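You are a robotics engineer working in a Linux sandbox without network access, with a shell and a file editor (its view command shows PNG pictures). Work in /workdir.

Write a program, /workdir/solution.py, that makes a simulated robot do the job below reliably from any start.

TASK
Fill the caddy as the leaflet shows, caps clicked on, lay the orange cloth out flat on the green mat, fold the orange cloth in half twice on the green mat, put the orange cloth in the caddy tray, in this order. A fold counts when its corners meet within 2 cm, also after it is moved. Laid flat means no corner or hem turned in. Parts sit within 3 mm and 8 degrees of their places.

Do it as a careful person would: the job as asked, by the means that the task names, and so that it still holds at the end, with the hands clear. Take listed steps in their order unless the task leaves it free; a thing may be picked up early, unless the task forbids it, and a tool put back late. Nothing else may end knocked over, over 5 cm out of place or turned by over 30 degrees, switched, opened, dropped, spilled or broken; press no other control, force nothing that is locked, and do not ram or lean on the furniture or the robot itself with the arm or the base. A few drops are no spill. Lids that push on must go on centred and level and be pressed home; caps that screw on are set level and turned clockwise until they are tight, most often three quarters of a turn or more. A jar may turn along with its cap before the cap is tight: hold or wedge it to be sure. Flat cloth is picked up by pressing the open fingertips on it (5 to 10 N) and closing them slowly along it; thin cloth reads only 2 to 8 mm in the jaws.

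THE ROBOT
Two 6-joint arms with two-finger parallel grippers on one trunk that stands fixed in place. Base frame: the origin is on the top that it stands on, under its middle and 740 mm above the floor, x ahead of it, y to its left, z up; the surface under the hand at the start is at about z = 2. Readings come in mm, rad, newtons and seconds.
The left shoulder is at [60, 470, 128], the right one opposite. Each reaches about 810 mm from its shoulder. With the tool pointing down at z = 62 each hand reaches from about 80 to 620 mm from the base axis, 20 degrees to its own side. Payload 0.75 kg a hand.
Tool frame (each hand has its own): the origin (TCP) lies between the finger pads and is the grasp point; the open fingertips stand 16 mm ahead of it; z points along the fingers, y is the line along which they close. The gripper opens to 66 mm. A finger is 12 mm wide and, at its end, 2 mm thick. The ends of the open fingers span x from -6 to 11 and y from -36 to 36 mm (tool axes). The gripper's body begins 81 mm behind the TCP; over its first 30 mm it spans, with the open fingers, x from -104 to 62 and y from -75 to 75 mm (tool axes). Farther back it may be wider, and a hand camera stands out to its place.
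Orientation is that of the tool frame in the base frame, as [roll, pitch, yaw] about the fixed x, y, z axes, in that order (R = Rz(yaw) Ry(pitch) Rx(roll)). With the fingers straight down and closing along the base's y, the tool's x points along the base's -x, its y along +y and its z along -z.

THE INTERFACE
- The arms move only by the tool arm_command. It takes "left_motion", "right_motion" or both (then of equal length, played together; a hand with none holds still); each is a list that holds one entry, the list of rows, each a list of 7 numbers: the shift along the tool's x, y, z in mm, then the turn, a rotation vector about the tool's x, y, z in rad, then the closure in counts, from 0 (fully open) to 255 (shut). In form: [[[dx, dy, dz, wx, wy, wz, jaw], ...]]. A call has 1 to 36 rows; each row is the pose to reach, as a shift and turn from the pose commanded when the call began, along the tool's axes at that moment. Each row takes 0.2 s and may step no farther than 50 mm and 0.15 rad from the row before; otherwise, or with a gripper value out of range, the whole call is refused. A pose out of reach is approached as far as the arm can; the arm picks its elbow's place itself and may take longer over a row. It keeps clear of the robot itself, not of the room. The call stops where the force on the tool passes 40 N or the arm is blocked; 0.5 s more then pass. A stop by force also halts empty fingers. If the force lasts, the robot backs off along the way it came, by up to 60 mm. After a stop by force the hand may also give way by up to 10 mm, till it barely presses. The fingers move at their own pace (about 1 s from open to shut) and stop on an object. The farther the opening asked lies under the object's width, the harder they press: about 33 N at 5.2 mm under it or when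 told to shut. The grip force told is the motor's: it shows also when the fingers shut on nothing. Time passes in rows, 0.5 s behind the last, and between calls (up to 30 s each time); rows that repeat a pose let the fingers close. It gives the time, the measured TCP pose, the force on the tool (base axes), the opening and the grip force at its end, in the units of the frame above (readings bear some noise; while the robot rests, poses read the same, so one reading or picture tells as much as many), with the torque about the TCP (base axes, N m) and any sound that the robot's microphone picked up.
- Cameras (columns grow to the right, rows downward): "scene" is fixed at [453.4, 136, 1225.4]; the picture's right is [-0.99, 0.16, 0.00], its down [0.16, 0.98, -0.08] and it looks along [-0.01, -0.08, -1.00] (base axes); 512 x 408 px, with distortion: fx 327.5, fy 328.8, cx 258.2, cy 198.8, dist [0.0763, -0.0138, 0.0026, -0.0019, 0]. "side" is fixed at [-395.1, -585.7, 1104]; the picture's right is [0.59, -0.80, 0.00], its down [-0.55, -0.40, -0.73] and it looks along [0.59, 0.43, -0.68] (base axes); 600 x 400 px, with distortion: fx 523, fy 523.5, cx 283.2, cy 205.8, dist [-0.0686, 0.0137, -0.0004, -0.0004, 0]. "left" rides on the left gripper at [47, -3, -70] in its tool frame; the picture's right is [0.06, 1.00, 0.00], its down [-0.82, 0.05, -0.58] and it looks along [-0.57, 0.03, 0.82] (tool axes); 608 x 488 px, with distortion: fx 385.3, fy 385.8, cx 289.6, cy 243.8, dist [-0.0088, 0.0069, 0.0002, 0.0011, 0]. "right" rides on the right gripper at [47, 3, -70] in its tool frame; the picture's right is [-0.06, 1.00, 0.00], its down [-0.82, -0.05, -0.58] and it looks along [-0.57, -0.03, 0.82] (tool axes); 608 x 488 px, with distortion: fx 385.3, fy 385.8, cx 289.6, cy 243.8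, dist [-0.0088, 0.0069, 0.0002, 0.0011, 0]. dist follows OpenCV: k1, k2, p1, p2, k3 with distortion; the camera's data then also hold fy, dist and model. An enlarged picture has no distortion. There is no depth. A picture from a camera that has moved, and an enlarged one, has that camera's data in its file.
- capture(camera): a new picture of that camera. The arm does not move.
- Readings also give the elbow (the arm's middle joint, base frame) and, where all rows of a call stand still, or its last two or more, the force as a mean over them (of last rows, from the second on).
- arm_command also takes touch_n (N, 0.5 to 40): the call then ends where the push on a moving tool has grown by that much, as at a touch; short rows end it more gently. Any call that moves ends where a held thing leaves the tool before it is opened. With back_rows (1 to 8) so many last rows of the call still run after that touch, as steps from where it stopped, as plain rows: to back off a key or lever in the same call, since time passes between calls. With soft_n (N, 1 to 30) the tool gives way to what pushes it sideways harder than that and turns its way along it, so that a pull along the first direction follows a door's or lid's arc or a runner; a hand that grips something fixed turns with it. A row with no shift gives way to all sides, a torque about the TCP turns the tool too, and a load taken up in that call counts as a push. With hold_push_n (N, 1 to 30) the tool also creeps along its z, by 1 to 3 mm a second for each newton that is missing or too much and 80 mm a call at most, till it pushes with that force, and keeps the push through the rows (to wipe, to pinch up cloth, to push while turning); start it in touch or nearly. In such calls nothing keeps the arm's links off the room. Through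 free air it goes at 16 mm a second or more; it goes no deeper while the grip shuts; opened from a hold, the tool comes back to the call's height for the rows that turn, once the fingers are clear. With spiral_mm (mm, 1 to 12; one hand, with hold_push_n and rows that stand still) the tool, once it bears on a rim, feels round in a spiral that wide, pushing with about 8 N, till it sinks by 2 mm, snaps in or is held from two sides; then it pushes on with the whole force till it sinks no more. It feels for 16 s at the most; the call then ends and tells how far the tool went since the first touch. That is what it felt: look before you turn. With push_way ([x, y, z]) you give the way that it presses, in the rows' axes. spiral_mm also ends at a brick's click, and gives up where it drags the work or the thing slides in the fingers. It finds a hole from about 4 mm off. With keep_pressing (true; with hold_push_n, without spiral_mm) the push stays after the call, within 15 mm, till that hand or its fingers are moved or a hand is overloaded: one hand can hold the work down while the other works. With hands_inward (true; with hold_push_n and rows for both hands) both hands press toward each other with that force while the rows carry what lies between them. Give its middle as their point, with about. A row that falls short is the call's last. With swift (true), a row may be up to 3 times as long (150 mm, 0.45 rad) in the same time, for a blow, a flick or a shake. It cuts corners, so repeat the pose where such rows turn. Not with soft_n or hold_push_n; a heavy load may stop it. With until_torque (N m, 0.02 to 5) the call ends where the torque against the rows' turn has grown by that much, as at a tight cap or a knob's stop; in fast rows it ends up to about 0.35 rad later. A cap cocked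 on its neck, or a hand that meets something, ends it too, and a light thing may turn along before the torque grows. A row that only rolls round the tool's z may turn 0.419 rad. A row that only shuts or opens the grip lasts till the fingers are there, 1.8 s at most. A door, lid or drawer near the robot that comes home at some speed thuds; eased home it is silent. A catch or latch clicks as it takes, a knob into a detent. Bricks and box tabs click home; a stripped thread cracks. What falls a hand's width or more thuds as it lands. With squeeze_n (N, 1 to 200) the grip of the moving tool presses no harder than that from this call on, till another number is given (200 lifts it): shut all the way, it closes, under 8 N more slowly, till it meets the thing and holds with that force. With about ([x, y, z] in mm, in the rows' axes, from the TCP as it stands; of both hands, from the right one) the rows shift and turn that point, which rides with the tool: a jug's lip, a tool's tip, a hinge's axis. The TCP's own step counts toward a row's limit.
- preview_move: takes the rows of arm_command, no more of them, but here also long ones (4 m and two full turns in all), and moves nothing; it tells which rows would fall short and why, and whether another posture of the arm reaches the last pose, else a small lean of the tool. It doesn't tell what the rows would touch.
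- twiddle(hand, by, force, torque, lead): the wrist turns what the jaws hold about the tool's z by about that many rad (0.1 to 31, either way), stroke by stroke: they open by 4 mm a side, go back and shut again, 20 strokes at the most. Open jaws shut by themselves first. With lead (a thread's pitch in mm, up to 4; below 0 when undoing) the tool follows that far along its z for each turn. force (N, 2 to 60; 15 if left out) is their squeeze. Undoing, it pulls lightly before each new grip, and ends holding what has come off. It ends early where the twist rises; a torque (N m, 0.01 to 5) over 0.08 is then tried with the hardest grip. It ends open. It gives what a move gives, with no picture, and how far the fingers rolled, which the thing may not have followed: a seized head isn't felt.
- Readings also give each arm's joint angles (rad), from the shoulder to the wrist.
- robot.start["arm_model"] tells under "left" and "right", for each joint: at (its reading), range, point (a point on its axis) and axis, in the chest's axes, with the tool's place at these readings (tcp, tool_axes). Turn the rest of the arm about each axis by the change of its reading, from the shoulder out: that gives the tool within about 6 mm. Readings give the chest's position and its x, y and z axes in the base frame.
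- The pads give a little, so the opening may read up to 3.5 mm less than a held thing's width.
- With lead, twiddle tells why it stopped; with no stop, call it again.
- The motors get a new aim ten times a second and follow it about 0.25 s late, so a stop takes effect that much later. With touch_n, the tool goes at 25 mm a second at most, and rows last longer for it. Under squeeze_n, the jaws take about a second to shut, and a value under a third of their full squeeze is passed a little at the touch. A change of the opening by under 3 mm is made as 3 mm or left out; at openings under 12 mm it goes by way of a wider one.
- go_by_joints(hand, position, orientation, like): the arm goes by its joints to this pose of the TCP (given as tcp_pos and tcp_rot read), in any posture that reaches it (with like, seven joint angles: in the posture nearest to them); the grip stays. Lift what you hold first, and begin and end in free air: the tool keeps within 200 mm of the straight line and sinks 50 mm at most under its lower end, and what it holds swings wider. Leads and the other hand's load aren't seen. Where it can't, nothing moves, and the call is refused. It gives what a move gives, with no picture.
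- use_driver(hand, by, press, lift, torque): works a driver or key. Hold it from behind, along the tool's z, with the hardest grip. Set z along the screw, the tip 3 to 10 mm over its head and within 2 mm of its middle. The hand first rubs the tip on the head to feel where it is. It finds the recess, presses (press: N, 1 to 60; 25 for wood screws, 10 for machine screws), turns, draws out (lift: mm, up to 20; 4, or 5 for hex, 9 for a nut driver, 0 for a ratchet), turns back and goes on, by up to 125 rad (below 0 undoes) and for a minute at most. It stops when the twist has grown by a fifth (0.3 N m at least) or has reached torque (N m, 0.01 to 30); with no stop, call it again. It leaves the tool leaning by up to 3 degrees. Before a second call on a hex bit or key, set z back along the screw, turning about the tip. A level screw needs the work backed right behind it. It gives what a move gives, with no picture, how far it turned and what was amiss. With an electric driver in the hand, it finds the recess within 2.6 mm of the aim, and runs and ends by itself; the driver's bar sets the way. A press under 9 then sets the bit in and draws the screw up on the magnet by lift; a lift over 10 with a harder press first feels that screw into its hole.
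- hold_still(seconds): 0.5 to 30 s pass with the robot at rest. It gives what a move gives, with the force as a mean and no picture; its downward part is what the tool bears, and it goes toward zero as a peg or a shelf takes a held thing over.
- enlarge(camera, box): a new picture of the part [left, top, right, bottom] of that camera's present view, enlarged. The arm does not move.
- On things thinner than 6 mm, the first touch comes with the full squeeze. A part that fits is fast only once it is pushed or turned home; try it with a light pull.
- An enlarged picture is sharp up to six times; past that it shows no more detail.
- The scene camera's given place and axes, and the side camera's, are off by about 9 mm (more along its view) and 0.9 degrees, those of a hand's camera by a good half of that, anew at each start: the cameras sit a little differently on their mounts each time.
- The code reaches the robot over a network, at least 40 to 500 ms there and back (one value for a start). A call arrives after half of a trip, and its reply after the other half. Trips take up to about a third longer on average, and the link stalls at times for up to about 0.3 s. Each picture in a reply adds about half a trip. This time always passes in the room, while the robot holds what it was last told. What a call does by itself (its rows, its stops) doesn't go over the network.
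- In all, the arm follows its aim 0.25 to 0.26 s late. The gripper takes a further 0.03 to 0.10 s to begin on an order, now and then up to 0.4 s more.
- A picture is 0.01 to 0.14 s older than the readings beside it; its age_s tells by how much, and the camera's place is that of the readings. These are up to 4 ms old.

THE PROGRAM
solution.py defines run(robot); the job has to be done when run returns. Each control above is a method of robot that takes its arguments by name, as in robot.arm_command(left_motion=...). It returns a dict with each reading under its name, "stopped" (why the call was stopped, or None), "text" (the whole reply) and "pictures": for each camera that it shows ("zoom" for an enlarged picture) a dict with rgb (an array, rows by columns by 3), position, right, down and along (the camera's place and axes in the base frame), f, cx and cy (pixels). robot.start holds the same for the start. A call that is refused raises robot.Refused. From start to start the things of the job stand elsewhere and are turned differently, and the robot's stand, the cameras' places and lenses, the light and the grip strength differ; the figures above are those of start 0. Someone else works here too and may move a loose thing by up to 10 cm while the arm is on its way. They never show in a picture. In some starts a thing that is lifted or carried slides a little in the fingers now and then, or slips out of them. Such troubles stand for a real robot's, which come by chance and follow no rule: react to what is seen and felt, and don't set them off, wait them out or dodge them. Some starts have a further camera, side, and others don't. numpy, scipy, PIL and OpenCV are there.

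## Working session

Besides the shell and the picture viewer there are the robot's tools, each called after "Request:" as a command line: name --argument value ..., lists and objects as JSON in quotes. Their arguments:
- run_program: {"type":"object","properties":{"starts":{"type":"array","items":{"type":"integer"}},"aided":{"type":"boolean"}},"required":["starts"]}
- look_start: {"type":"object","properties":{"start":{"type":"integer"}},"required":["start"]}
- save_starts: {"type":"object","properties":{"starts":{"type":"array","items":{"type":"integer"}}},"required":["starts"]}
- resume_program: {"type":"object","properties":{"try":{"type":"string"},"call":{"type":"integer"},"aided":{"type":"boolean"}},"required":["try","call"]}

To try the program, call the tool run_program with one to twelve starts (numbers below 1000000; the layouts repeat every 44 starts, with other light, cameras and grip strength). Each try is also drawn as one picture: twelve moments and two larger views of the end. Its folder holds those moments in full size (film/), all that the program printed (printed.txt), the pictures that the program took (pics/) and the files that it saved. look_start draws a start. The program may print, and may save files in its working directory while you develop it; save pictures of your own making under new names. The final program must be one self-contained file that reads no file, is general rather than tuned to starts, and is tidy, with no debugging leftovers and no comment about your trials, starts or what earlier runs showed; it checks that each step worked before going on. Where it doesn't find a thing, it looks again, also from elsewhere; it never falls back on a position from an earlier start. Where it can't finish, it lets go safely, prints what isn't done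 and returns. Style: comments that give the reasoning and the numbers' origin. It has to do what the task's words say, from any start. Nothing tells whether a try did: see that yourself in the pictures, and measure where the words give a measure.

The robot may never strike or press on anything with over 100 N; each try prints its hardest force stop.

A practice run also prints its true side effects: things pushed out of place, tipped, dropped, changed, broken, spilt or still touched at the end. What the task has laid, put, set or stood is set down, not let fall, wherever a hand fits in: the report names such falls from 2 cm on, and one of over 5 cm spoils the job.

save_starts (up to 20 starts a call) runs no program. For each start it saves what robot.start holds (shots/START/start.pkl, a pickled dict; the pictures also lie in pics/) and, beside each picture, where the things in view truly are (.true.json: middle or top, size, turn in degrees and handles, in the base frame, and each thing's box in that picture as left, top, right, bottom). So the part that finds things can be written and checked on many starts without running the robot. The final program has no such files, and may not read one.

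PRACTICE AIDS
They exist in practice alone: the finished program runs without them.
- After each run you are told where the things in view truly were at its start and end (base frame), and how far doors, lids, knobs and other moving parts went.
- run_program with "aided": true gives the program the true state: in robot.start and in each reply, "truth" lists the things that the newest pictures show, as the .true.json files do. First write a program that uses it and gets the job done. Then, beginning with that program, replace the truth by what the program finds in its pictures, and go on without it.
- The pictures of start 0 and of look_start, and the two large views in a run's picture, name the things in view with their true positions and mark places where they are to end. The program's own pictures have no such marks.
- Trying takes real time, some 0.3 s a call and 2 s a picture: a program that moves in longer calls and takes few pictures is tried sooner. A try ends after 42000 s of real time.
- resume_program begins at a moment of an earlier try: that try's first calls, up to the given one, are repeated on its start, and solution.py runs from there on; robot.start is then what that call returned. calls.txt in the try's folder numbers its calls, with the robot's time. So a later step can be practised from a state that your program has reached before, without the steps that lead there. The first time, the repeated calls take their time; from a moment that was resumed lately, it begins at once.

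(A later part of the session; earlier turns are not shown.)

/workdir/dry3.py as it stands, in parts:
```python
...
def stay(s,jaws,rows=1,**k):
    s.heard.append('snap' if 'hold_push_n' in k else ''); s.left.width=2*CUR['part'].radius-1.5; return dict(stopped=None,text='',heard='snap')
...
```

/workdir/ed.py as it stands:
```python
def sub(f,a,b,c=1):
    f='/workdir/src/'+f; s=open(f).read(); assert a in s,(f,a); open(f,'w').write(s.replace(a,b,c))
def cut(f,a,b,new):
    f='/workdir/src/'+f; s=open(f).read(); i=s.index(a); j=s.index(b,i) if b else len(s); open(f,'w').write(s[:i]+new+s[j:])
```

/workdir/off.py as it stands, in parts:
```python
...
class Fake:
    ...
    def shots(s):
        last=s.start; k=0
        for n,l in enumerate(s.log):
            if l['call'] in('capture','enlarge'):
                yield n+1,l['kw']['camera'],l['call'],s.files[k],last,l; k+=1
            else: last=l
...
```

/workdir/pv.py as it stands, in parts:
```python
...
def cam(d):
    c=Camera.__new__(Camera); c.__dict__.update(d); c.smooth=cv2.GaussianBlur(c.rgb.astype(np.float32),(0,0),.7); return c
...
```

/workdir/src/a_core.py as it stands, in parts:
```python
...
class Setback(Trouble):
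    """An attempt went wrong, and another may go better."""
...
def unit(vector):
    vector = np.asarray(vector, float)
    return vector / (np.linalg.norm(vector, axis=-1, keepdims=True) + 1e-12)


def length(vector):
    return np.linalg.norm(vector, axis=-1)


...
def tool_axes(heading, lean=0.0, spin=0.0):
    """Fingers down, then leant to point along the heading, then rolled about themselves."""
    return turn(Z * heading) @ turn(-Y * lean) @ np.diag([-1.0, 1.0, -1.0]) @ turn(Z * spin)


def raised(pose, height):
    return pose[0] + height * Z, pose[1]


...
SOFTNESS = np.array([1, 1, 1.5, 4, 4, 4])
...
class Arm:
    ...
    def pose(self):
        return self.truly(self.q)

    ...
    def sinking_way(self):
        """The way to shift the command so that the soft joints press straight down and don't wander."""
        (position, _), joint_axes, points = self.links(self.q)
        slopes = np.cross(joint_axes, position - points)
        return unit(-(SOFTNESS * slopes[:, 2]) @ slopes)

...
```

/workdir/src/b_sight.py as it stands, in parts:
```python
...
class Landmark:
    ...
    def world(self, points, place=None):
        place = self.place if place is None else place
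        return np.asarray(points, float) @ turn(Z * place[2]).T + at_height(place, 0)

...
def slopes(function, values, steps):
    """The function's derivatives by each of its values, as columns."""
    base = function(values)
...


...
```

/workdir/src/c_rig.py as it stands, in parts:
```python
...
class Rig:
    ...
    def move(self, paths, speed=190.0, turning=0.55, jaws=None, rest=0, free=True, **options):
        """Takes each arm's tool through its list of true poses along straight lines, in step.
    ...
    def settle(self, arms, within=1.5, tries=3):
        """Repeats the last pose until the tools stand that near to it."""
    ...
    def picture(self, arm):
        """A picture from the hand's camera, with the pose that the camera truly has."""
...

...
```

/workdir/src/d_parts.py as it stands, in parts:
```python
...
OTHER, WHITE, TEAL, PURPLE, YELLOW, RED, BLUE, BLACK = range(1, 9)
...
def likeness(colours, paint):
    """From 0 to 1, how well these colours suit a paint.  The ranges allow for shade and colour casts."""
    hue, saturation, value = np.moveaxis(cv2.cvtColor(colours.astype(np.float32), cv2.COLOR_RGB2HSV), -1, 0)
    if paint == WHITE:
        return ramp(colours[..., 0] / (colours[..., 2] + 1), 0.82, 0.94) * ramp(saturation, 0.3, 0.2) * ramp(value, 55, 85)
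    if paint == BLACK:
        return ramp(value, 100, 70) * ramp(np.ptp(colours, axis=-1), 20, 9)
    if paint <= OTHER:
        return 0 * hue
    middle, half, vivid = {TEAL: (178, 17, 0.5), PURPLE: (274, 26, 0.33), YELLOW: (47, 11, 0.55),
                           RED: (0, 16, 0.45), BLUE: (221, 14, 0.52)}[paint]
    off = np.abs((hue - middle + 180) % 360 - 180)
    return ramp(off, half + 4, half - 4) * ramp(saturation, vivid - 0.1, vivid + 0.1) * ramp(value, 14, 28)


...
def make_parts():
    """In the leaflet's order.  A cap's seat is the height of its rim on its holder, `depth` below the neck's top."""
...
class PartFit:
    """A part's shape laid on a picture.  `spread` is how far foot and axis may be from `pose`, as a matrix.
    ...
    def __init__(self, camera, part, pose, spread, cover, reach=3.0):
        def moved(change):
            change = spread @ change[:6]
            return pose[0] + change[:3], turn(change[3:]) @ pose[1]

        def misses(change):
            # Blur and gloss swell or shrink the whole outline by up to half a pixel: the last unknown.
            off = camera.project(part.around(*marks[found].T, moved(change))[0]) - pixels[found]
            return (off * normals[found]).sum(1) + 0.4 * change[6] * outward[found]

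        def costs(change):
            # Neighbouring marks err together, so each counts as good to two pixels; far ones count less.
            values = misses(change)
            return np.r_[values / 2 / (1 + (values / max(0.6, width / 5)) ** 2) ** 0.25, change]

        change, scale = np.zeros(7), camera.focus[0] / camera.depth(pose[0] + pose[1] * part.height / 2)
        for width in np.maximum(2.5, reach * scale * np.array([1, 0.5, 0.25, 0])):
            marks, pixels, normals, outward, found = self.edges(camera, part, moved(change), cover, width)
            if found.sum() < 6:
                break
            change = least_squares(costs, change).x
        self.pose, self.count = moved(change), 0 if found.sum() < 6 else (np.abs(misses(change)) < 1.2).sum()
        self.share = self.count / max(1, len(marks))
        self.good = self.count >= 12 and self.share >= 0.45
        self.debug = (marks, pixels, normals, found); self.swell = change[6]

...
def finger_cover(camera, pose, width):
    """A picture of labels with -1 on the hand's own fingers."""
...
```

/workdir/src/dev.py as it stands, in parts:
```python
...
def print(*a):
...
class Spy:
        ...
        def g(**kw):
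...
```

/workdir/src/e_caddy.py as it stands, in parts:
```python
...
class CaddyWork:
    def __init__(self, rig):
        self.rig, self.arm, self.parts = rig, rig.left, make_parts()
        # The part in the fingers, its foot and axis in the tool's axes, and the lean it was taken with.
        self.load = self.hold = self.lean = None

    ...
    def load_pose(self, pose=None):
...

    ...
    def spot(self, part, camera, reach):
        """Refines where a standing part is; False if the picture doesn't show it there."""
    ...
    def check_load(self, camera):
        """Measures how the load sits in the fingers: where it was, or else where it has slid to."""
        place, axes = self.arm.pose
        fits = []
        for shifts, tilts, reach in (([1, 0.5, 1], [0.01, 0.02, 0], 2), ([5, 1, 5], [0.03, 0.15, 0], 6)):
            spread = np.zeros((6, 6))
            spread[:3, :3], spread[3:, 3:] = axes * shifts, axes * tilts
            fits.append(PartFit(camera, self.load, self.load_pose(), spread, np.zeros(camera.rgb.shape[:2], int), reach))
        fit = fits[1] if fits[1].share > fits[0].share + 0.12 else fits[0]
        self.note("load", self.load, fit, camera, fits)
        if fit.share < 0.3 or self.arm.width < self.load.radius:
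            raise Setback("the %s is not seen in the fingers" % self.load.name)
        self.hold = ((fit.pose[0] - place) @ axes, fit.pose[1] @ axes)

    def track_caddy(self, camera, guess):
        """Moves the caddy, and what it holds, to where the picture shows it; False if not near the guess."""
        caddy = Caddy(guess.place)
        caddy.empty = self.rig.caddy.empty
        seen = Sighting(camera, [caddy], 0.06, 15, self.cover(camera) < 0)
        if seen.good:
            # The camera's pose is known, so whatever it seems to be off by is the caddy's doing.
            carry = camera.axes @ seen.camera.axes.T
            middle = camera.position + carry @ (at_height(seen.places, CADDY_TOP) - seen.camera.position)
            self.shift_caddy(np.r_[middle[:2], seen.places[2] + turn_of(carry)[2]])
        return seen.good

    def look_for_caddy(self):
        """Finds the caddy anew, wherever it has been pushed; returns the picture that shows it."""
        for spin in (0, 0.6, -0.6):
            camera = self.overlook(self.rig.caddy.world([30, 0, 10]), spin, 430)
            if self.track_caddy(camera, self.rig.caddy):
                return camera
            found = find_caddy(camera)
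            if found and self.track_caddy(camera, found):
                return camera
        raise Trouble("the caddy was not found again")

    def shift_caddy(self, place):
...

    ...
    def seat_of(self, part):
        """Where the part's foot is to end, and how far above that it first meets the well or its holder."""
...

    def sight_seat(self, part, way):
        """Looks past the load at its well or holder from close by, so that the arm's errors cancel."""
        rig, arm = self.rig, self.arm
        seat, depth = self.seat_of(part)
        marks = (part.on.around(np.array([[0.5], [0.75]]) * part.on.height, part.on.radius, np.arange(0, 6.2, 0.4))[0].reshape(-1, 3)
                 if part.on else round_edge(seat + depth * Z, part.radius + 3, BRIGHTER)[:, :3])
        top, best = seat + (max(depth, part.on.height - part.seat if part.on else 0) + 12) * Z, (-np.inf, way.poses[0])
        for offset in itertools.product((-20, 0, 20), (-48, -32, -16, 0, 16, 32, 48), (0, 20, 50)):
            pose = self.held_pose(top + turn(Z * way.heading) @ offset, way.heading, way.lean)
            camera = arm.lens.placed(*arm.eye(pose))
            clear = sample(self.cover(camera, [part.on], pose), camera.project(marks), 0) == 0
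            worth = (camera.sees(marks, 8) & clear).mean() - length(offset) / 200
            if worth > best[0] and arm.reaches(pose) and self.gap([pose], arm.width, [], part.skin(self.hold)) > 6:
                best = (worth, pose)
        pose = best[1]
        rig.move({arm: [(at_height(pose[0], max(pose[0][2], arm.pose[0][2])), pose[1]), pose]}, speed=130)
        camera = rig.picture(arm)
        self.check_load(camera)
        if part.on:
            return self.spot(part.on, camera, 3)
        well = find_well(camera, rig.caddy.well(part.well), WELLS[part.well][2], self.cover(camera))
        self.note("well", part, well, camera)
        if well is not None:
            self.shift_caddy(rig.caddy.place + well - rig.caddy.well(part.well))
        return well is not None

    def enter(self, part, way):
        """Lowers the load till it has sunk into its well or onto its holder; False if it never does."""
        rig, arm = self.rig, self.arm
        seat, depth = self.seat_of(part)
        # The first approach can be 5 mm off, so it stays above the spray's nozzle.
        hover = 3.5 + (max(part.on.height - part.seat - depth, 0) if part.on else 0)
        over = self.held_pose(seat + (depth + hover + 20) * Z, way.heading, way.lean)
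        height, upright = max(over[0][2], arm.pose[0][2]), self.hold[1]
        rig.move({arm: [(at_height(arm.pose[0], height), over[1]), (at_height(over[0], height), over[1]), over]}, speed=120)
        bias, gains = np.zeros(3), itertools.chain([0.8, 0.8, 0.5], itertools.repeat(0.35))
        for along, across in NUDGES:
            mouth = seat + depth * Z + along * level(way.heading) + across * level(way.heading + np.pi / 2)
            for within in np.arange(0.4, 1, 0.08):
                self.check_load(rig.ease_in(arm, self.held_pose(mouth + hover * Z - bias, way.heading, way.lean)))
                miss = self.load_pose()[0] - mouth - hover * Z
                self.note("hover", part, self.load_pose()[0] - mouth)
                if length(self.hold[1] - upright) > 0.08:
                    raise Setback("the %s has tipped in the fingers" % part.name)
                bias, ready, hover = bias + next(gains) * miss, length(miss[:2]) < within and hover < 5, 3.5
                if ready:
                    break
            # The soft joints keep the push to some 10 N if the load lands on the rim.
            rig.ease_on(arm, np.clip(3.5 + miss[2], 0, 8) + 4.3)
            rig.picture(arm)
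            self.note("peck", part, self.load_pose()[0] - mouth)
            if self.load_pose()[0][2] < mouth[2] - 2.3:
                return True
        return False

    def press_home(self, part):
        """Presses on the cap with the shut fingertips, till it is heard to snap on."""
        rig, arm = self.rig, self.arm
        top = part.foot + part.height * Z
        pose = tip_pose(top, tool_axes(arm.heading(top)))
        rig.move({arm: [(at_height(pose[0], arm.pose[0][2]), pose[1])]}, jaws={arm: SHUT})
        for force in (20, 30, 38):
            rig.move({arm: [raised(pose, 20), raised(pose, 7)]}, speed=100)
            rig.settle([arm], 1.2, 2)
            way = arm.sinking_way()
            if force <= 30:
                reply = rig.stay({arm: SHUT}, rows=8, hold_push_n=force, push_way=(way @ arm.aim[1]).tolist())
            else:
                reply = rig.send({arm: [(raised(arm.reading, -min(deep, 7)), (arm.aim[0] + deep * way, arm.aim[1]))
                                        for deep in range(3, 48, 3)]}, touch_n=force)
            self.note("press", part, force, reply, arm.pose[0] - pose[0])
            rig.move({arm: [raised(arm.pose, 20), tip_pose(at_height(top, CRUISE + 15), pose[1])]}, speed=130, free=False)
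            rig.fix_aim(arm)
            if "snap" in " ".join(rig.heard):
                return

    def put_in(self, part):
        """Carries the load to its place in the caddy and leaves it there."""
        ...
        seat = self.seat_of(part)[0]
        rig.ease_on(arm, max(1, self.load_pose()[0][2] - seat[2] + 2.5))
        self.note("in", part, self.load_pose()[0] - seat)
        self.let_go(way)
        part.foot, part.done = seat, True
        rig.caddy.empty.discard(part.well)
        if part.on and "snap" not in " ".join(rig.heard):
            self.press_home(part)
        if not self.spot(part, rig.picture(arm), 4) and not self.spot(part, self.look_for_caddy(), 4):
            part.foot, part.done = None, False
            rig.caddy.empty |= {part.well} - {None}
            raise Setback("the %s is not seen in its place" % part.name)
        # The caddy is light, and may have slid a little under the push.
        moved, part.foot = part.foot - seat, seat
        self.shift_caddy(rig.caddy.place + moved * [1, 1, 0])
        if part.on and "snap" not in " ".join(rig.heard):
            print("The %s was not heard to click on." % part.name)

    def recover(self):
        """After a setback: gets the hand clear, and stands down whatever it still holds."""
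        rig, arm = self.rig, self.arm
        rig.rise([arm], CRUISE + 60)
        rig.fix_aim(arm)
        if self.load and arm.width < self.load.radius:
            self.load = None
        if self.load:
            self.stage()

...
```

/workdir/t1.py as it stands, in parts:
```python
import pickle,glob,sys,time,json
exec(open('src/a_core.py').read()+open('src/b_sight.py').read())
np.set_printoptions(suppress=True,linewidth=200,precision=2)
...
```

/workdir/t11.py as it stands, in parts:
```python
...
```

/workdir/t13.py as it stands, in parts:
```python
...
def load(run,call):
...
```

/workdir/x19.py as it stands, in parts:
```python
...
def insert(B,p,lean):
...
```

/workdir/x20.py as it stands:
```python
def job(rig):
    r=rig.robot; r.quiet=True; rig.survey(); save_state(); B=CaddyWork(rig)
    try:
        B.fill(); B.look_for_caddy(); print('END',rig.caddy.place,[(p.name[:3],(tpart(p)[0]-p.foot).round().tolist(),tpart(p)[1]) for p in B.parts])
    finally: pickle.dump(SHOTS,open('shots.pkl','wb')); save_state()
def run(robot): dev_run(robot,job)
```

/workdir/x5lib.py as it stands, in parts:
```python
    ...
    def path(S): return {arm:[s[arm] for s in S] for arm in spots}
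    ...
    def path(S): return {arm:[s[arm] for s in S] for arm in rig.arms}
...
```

View /workdir/v/m.png

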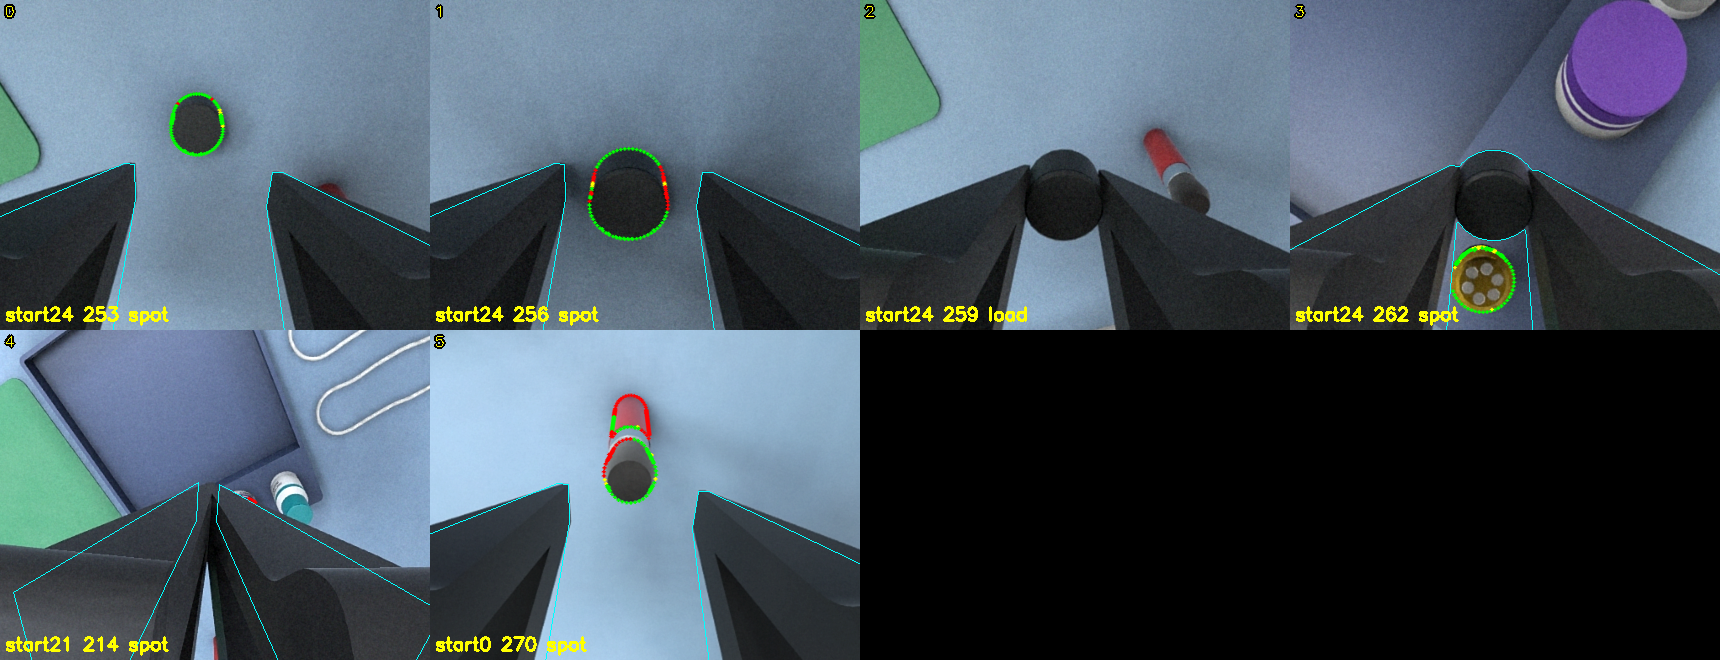

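```bash
cd /workdir; cat > /tmp/p.py <<'E'
import sys; sys.path.insert(0,'/workdir')
from ed import *
sub('d_parts.py','RED: (0, 16, 0.45)','RED: (356, 19, 0.24)')
sub('d_parts.py','self.share >= 0.45','self.share >= 0.4')
cut('e_caddy.py','''        fits = []
        for shifts''','''        fit = fits[1] if''','''        # A black part has no edge against the black fingers, and a cap's outline hardly tells its tilt.
        cover = finger_cover(camera, (place, axes), self.arm.width - 3) * (self.load.profile[0, 2] == BLACK)
        fits, tilt = [], 0.01 if self.load.on else 0.1
        for shifts, tilts, reach in (([1, 0.5, 1], [0.01, 0.01, 0], 2), ([4, 1, 4], [0.01, tilt, 0], 6)):
            spread = np.zeros((6, 6))
            spread[:3, :3], spread[3:, 3:] = axes * shifts, axes * tilts
            fits.append(PartFit(camera, self.load, self.load_pose(), spread, cover, reach))
''')
sub('e_caddy.py','''        # The part in the fingers, its foot and axis in the tool's axes, and the lean it was taken with.
        self.load = self.hold = self.lean = None''','''        # The part in the fingers, its foot and axis in the tool's axes, and the lean it was taken with.
        self.load = self.hold = self.lean = None''')
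sub('e_caddy.py','''        height, upright = max(over[0][2], arm.pose[0][2]), self.hold[1]
''','''        height = max(over[0][2], arm.pose[0][2])
''')
sub('e_caddy.py','''                if length(self.hold[1] - upright) > 0.08:
                    raise Setback("the %s has tipped in the fingers" % part.name)
''','''                self.check_upright()
''')
sub('e_caddy.py','''    def track_caddy(''','''    def check_upright(self):
        if length(self.hold[1] - Z @ tool_axes(0, self.lean)) > 0.1:
            raise Setback("the %s has tipped in the fingers" % self.load.name)

    def track_caddy(''')
sub('e_caddy.py','''        self.check_load(camera)
        if part.on:''','''        self.check_load(camera)
        self.check_upright()
        if part.on:''')
sub('e_caddy.py','self.rig.caddy.world([30, 0, 10]), spin, 430)','self.rig.caddy.world([90, 0, 20]), spin, 430)')
cut('e_caddy.py','''        for force in (20, 30, 38):''','''            if force <= 30''','''        for force in (30, 36, 40, 40):
            rig.move({arm: [raised(pose, 20), raised(pose, 7)]}, speed=100)
            rig.settle([arm], 1.2, 2)
            way = arm.sinking_way()
''')
sub('e_caddy.py','''            if "snap" in " ".join(rig.heard):
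                return
''','''            if "snap" in " ".join(rig.heard):
                break
        rig.stay({arm: 0})
''')
sub('a_core.py','''        return unit(-(SOFTNESS * slopes[:, 2]) @ slopes)''','''        # Friction holds part of the load, so that about 0.7 of the springs' give shows.
        return unit(0.7 * unit(-(SOFTNESS * slopes[:, 2]) @ slopes) - 0.3 * Z)''')
cut('e_caddy.py','''        if not self.spot(part, rig.picture(arm), 4) and''','''    def recover''','''        clicked = part.on and "snap" in " ".join(rig.heard)
        if self.spot(part, rig.picture(arm), 4) or self.spot(part, self.look_for_caddy(), 4):
            # The caddy is light, and may have slid a little under the push.
            seat = self.seat_of(part)[0]
            moved, part.foot = part.foot - seat, seat
            self.shift_caddy(rig.caddy.place + moved * [1, 1, 0])
        elif not clicked:
            part.foot, part.done = None, False
            rig.caddy.empty |= {part.well} - {None}
            raise Setback("the %s is not seen in its place" % part.name)
        if part.on and not clicked:
            print("The %s was not heard to click on." % part.name)

''')
E
python3 /tmp/p.py; ./mk.sh x20.py; python3 dry3.py 0,21 q 2>&1 | head; cat > t14.py <<'E'
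from t11 import *
import types
for d in sorted(glob.glob('runs/03[2-9]_start*/shots.pkl')):
    run=d.split('/')[1]
    for x in shots(run):
        if x['tag']=='load' and x['part']=='black cap' and not (run=='035_start24' and x['n']>259):
            B=CaddyWork.__new__(CaddyWork); B.arm=types.SimpleNamespace(pose=x['pose'],width=x['width']); B.load=make_parts()[5]; B.hold=x['hold']; B.note=lambda t,p,f,c,fs:print(run,x['n'],(f.pose[0]-x['truth'][p.name][0]).round(1),[(g.count,round(g.share,2)) for g in fs],(f.pose[1]-B.load_pose()[1]).round(2))
            try: B.check_load(cam(x['cam']))
            except Setback as e: print(e)
E
python3 t14.py 2>&1 | sed 's/np.int64//g;s/np.float64//g' | head -24
```

```text
0 spr.0/36>.0/20 put.5/44 put.0/37>.0/8 swa.2/28>.2/20 tea.2/12>.2/35 pur.2/49>.2/13 bla.3/21>.3/49 bru.0/41>.0/13 2s
21 spr.2/16>.2/20 put.0/34>.0/8 swa.0/30>.0/20 tea1.1/9 tea.0/33>.0/34 pur.0/21>.0/12 bla.6/12 bla.0/33>.0/49 bru.2/52>.2/10 2s
032_start16 236 [ 0.4  1.7 -0.7] [((64), (0.98)), ((66), (1.0))] [-0.  0. -0.]
032_start16 239 [0.7 0.4 0.9] [((64), (1.0)), ((64), (0.98))] [-0.  0. -0.]
032_start29 293 [ 2.9 -0.8 -0.9] [((35), (0.69)), ((37), (0.73))] [ 0. -0.  0.]
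034_start29 284 [ 3.4 -1.2 -0.1] [((33), (0.63)), ((36), (0.69))] [ 0. -0. -0.]
034_start29 287 [ 3.8 -0.4 -0.2] [((49), (0.94)), ((49), (0.96))] [ 0.  0. -0.]
034_start29 306 [ 1.   0.8 -0.4] [((35), (0.9)), ((39), (0.91))] [ 0. -0. -0.]
034_start29 309 [0.  0.9 0.2] [((43), (1.0)), ((45), (1.0))] [ 0. -0. -0.]
034_start29 312 [ 0.5  0.9 -0.5] [((42), (1.0)), ((47), (1.0))] [ 0. -0. -0.]
035_start0 239 [0.  1.4 1.1] [((60), (1.0)), ((60), (1.0))] [-0.  0.  0.]
035_start0 242 [-0.4  1.6  0.4] [((60), (1.0)), ((60), (1.0))] [-0.  0. -0.]
035_start0 245 [-0.2  1.3  1. ] [((60), (1.0)), ((61), (1.0))] [-0.  0. -0.]
035_start0 247 [-0.4  1.1  0.5] [((59), (1.0)), ((59), (1.0))] [-0.  0. -0.]
035_start16 233 [-0.5  1.6 -0.1] [((48), (1.0)), ((49), (1.0))] [-0.  0. -0.]
035_start16 236 [0.2 0.2 1.5] [((49), (1.0)), ((49), (1.0))] [-0.  0.  0.]
035_start16 252 [-0.4  1.2  0.2] [((48), (1.0)), ((45), (1.0))] [ 0. -0. -0.]
035_start16 255 [0.3 1.4 0. ] [((35), (0.83)), ((34), (0.83))] [ 0. -0.  0.]
035_start16 258 [0.4 0.7 0.3] [((42), (0.95)), ((37), (0.95))] [ 0. -0.  0.]
035_start16 260 [0.1 1.  0.9] [((40), (0.95)), ((42), (0.95))] [ 0. -0.  0.]
035_start24 259 [0.5 0.6 0.8] [((43), (1.0)), ((43), (1.0))] [0. 0. 0.]
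```

```bash
cd /workdir; cat src/f_cloth.py
```

```text
# ---------------------------------------------------------------------------
# The cloth: its outline on the table, and pinching, trailing and laying it.
# ---------------------------------------------------------------------------

CLOTH_SIDE, CLOTH_TOP = 275.0, 3.0
PINCH_WIDTH = 36.0
DRAG_LAG = 6.0  # how far a pressed hand trails its command


def largest(mask):
    count, labels, stats, _ = cv2.connectedComponentsWithStats(mask.astype(np.uint8))
    return labels == 1 + np.argmax(stats[1:, cv2.CC_STAT_AREA]) if count > 1 else mask


def cloth_and_table(rgb):
    """Where a picture shows the cloth, and where it shows the bare mat, table or caddy."""
    smooth = cv2.GaussianBlur(rgb.astype(np.float32), (0, 0), 0.7)
    cloth = grown(orange(rgb), 1) & (smooth[..., 0] > 1.12 * smooth[..., 1])
    cloth = binary_fill_holes(cv2.morphologyEx(cloth.astype(np.uint8), cv2.MORPH_OPEN, np.ones((2, 2))))
    return cloth, grown(green(rgb) | blue(rgb), 2) & ~cloth & ~grown(robot_mask(rgb), 3)


class Outline:
    """The cloth's footprint, from pictures taken from several sides, in cells of 1 mm."""

    def __init__(self, cameras, around, half=330, z=CLOTH_TOP):
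        self.cameras, self.z = cameras, z
        self.origin = at_height(np.round(around) - half, z)
        size = (2 * half + 1,) * 2
        points = self.origin + np.stack([*np.indices(size), np.zeros(size)], -1)
        self.covered, self.bare = [], []
        for camera in cameras:
            pixels = camera.project(points)
            for views, mask in zip((self.covered, self.bare), cloth_and_table(camera.rgb)):
                views.append(sample(np.pad(mask, 1).astype(np.float32), pixels + 1) > 0.5)
        # What stands high seems to lie farther off, so only what no picture shows bare is counted.
        self.mask = largest(np.any(self.covered, 0) & ~np.any(self.bare, 0) & (points[..., 0] < 600))
        self.cells = points[self.mask]
        self.area = len(self.cells)
        if self.area > 100:
            self.middle = self.cells.mean(0)
            self.inside = distance_transform_edt(self.mask) - distance_transform_edt(~self.mask)
            contour = max(cv2.findContours(self.mask.astype(np.uint8), cv2.RETR_EXTERNAL, cv2.CHAIN_APPROX_NONE)[0], key=len)
            self.rim = self.world(contour[:, 0, ::-1])
            self.vertices = self.world(cv2.approxPolyDP(cv2.convexHull(contour), 5.0, True)[:, 0, ::-1])

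    def world(self, cells):
        return self.origin + np.c_[cells, np.zeros(len(cells))]

    def inward(self, vertex):
        """The bisector of the footprint's corner at this vertex."""
        near = self.cells[length(self.cells - vertex) < 35]
        return unit(near.mean(0) - vertex)

    def depth(self, points):
        """How far these points lie inside the footprint."""
        return sample(self.inside, (np.asarray(points) - self.origin)[..., 1::-1])

    def pinch_near(self, vertex, along, width=PINCH_WIDTH):
        """The spot nearest to a vertex where both fingertips, `width` apart, stand on cloth."""
        offsets = np.stack([*np.indices((61, 61)) * 2.0 - 60, np.zeros((61, 61))], -1).reshape(-1, 3)
        feet = np.array([a * width / 2 * along + b * 5 * np.cross(Z, along) for a in (-1, 1) for b in (-1, 1)])
        shortfall = np.maximum(0, 5 - self.depth(vertex + offsets[:, None] + feet)).mean(1)
        return vertex + offsets[np.argmin(length(offsets) + 8 * shortfall)]


def hand_at(arm, tip, yaw, grounded=False, tilt=0.0):
    """The pose with the fingertips at `tip`, leaning as little as the reach asks; None beyond it.

    On the table the hand leans only about the line of its fingertips, so that both touch.
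    A `tilt` about that line is wanted for its own sake.
    """
    own = arm.heading(tip)
    for lean in np.arange(0, 0.61 if grounded else 1.01, 0.05):
        axes = tool_axes(yaw, lean * np.sign(np.cos(yaw - own))) if grounded else tool_axes(own, lean, own - yaw)
        axes = axes @ turn(-Y * tilt)
        pose = tip - axes @ TIP, axes
        if arm.reaches(pose, 0.7):
            return pose
    return None


class Pinch:
    """One fingertip stays at `anchor`, and the other comes to it from `anchor + width * out`."""

    def __init__(self, arm, anchor, out, yaw, vertex=None, width=PINCH_WIDTH):
        self.arm, self.anchor, self.out, self.yaw, self.vertex, self.width = arm, anchor, out, yaw, vertex, width

    def moved(self, anchor, angle=0.0):
        return Pinch(self.arm, anchor, turn(Z * angle) @ self.out, self.yaw + angle, width=self.width)

    def open_pose(self, height=0.0, grounded=True):
        return hand_at(self.arm, self.anchor + self.out * self.width / 2 + Z * height, self.yaw, grounded)

    def pose(self, height=0.0, grounded=False, tilt=0.0):
        return hand_at(self.arm, self.anchor + Z * height, self.yaw, grounded, tilt)


def plan_pinch(arm, outline, vertex, out, angle=0.0, width=PINCH_WIDTH):
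    """The fingers close along `out`, or as near to that as the reach allows.

    Of the two yaws that do so, the hand takes the one that suits a later turn by `angle`.
    """
    own = arm.heading(vertex) - angle / 2
    for twist in (0, 0.25, -0.25, 0.5, -0.5, 0.75, -0.75):
        along = turn(Z * twist) @ out
        yaw = own + wrap(2 * (bearing(along) + np.pi / 2 - own)) / 2
        pinch = Pinch(arm, outline.pinch_near(vertex, along, width) - along * width / 2, along, yaw, vertex, width)
        if pinch.open_pose(0) and pinch.open_pose(45) and pinch.pose(0, True):
            return pinch
    return None


class ClothWork:
    def __init__(self, rig):
        self.rig, self.mat = rig, rig.mat
        # The cloth is laid toward the robot and toward its middle line, where both arms reach well.
        self.spot = self.mat.world([-15, np.clip(-self.mat.place[1], -45, 45), CLOTH_TOP])

    def look(self, around):
        rig, views = self.rig, {}
        for arm in rig.arms:
            poses = [rig.view_of(arm, around, 0, lean, 0, 470, 0.1) for lean in np.arange(0.0, 0.9, 0.1)]
            views[arm] = next((pose for pose in poses if arm.reaches(pose, 0.6)), rig.home(arm))
        rig.swing(views, jaws={arm: 0 for arm in rig.arms})
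        return Outline([rig.look(arm) for arm in rig.arms], around)

    def press(self, pinches, force=6):
        """Sets the open fingertips on the cloth."""
        rig, arms = self.rig, [p.arm for p in pinches]
        rig.swing({**{arm: rig.home(arm) for arm in rig.arms}, **{p.arm: p.open_pose(110, False) for p in pinches}})
        for p in pinches:
            # A look from close by tells best where the vertex is, and whether it is still there.
            close = Outline([rig.picture(p.arm)], p.vertex, 90)
            if close.area < 500 or abs(close.depth([p.vertex])[0]) > 20:
                raise Setback("the cloth is not where it was")
            better = close.pinch_near(p.vertex, p.out, p.width) - p.out * p.width / 2
            print('  refine', better - p.anchor)
            p.anchor = better
        rig.move({p.arm: [p.open_pose(45)] for p in pinches}, jaws={p.arm: jaw_for(p.width) for p in pinches})
        grounds = {p.arm: p.open_pose() for p in pinches}
        rig.move({arm: [(place - 5 * axes[:, 2], axes)] for arm, (place, axes) in grounds.items()}, speed=100, free=False)
        rig.stay({arm: arm.jaw for arm in arms}, rows=3, hold_push_n=force)

    def take(self, pinches, force=6):
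        """Presses the open fingertips on the cloth and closes them along it."""
        self.press(pinches, force)
        self.slide({p.arm: (-(p.width / 2 + DRAG_LAG) * p.out, SHUT) for p in pinches}, hold_push_n=force)
        self.note("shut")
        if any(p.arm.width < 0.7 for p in pinches):
            raise Setback("the pinch missed the cloth")

    def slide(self, orders, **options):
        """Each hand shifts, and slowly works its fingers meanwhile; orders are (shift, jaw)."""
        rows = {}
        for arm, (shift, jaw) in orders.items():
            arm.jaw = jaw
            rows[arm] = [tuple((place + share * shift, axes) for place, axes in (arm.reading, arm.aim))
                         for share in np.linspace(0.2, 1, 7)[1:]]
        self.rig.send(rows, gradually=True, **options)
        for arm in orders:
            arm.goal, arm.target = arm.q, None

    def release(self, pinches, force=5):
        """Undoes the pinches: pressed fingers that open spread the ridge between them flat again."""
        if force:
            self.rig.stay({p.arm: SHUT for p in pinches}, rows=2, hold_push_n=force)
        self.slide({p.arm: ((p.width / 2 + (DRAG_LAG if force else 0)) * p.out, jaw_for(p.width + 3)) for p in pinches},
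                   **({"hold_push_n": force} if force else {}))
        self.note("open")
        self.rig.move({p.arm: [(p.arm.pose[0] - 45 * p.arm.pose[1][:, 2], p.arm.pose[1]), p.open_pose(120, False)]
                       for p in pinches})

    def trail(self, arm, outline, vertex):
        """Hangs the cloth from one vertex and trails it out across the mat."""
        way = -np.sign(arm.shoulder[1]) * Y
        options = [plan_pinch(arm, outline, vertex, turn(Z * angle) @ outline.inward(vertex))
                   for angle in (2.36, -2.36, 1.57)]
        pinch = min(filter(None, options), key=lambda p: length(p.anchor + p.out * p.width / 2 - vertex))
        self.take([pinch])
        end = self.spot + 110 * way - 20 * X
        start = end - 420 * way
        self.rig.move({arm: [pinch.pose(40, True), pinch.moved((pinch.anchor + start) / 2).pose(220),
                             pinch.moved(start).pose(375)]}, speed=160, rest=2)
        self.note("hang")
        laid = pinch.moved(end)
        self.rig.move({arm: [pinch.moved(end - 230 * way).pose(170), pinch.moved(end - 40 * way).pose(15),
                             laid.pose(10)]}, speed=150, free=False)
        self.release([laid], 0)

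    def plan_pair(self, outline, first, second, angle=0.0):
        line = unit(first - second)
        pinches = [plan_pinch(arm, outline, vertex, out, angle)
                   for arm, vertex, out in zip(self.rig.arms, (first, second), (line, -line))]
        return None if None in pinches or length(pinches[0].anchor - pinches[1].anchor) < 135 else pinches

    def plan_lay(self, outline, first, second, slack):
        """Pinches at two vertices, and the stages by which they take up `slack` and lay the cloth."""
        if first[1] < second[1]:
            first, second = second, first
        pinches = self.plan_pair(outline, first, second, wrap(bearing(self.mat.axes[:, 1]) - bearing(first - second)))
        return pinches and self.lay_paths(outline, pinches, slack) and (outline, pinches, slack)

    def lay_paths(self, outline, pinches, slack):
        line, middle = pinches[0].anchor - pinches[1].anchor, (pinches[0].anchor + pinches[1].anchor) / 2
        angle = wrap(bearing(self.mat.axes[:, 1]) - bearing(line))
        # The hands lead and the cloth follows them, with the same face up as before.
        lead = self.mat.axes[:, 0] * np.sign((middle - outline.middle) @ np.cross(line, Z))
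        end = self.spot + (CLOTH_SIDE / 2 - 10) * lead
        start = end - (340 if lead[0] > 0 else 290) * lead

        def held(place, share):
            half = turn(Z * angle * share) @ unit(line) * (length(line) + slack * share) / 2
            return [p.moved(place + side * half, angle * share) for p, side in zip(pinches, (1, -1))]

        stages = [(held(middle, 0), 40, False)]
        stages += [(held(middle + (start - middle) * share, share), min(280, 60 + 330 * share), False)
                   for share in (0.25, 0.5, 0.75, 1)]
        stages += [(held((start + end) / 2, 1), 115, False), (held(end - 35 * lead, 1), 14, True), (held(end, 1), 5, True)]
        paths = {p.arm: [pair[k].pose(height, grounded) for pair, height, grounded in stages] for k, p in enumerate(pinches)}
        return None if any(pose is None for path in paths.values() for pose in path) else (paths, held(end, 1))

    def lay(self, outline, pinches, slack):
        self.take(pinches)
        paths, ends = self.lay_paths(outline, pinches, slack)
        self.rig.move({arm: path[:5] for arm, path in paths.items()}, speed=160, turning=0.8, rest=2, free=False)
        self.note("hang2")
        self.rig.move({arm: path[5:] for arm, path in paths.items()}, speed=130, free=False)
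        self.note("laid")
        self.release(ends)

    def smooth(self, outline, first, second, force=4):
        """Presses a hand on each of two corners and wipes them away from the cloth's middle."""
        pinches = []
        for arm, vertex in zip(self.rig.arms, (first, second)):
            out = unit(vertex - outline.middle)
            pinches.append(plan_pinch(arm, outline, vertex, np.cross(Z, out), width=30))
        self.press(pinches, force)
        self.slide({p.arm: (30 * unit(p.vertex - outline.middle), p.arm.jaw) for p in pinches}, hold_push_n=force)
        self.rig.move({p.arm: [(p.arm.pose[0] - 45 * p.arm.pose[1][:, 2], p.arm.pose[1])] for p in pinches})

    def fold(self, pinches, shifts, tilt, force, height):
        """Carries the pinches over by these shifts, on an arch that leaves the lower half at rest."""
        self.take(pinches, self.pinch_force)
        paths = {}
        for p, shift in zip(pinches, shifts):
            back = -np.sign(level(p.yaw) @ shift)
            paths[p.arm] = [p.moved(p.anchor + share * shift).pose(rise * length(shift) + height * share, share == 1,
                                                                   tilt * back * share)
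                            for share, rise in ((0.04, 0.12), (0.22, 0.3), (0.5, 0.38), (0.8, 0.24), (0.95, 0.08), (1, 0))]
        self.rig.move(paths, speed=100, free=False)
        self.note("over")
        self.release([p.moved(p.anchor + shift) for p, shift in zip(pinches, shifts)], force)

    def note(self, tag):
        pass
```

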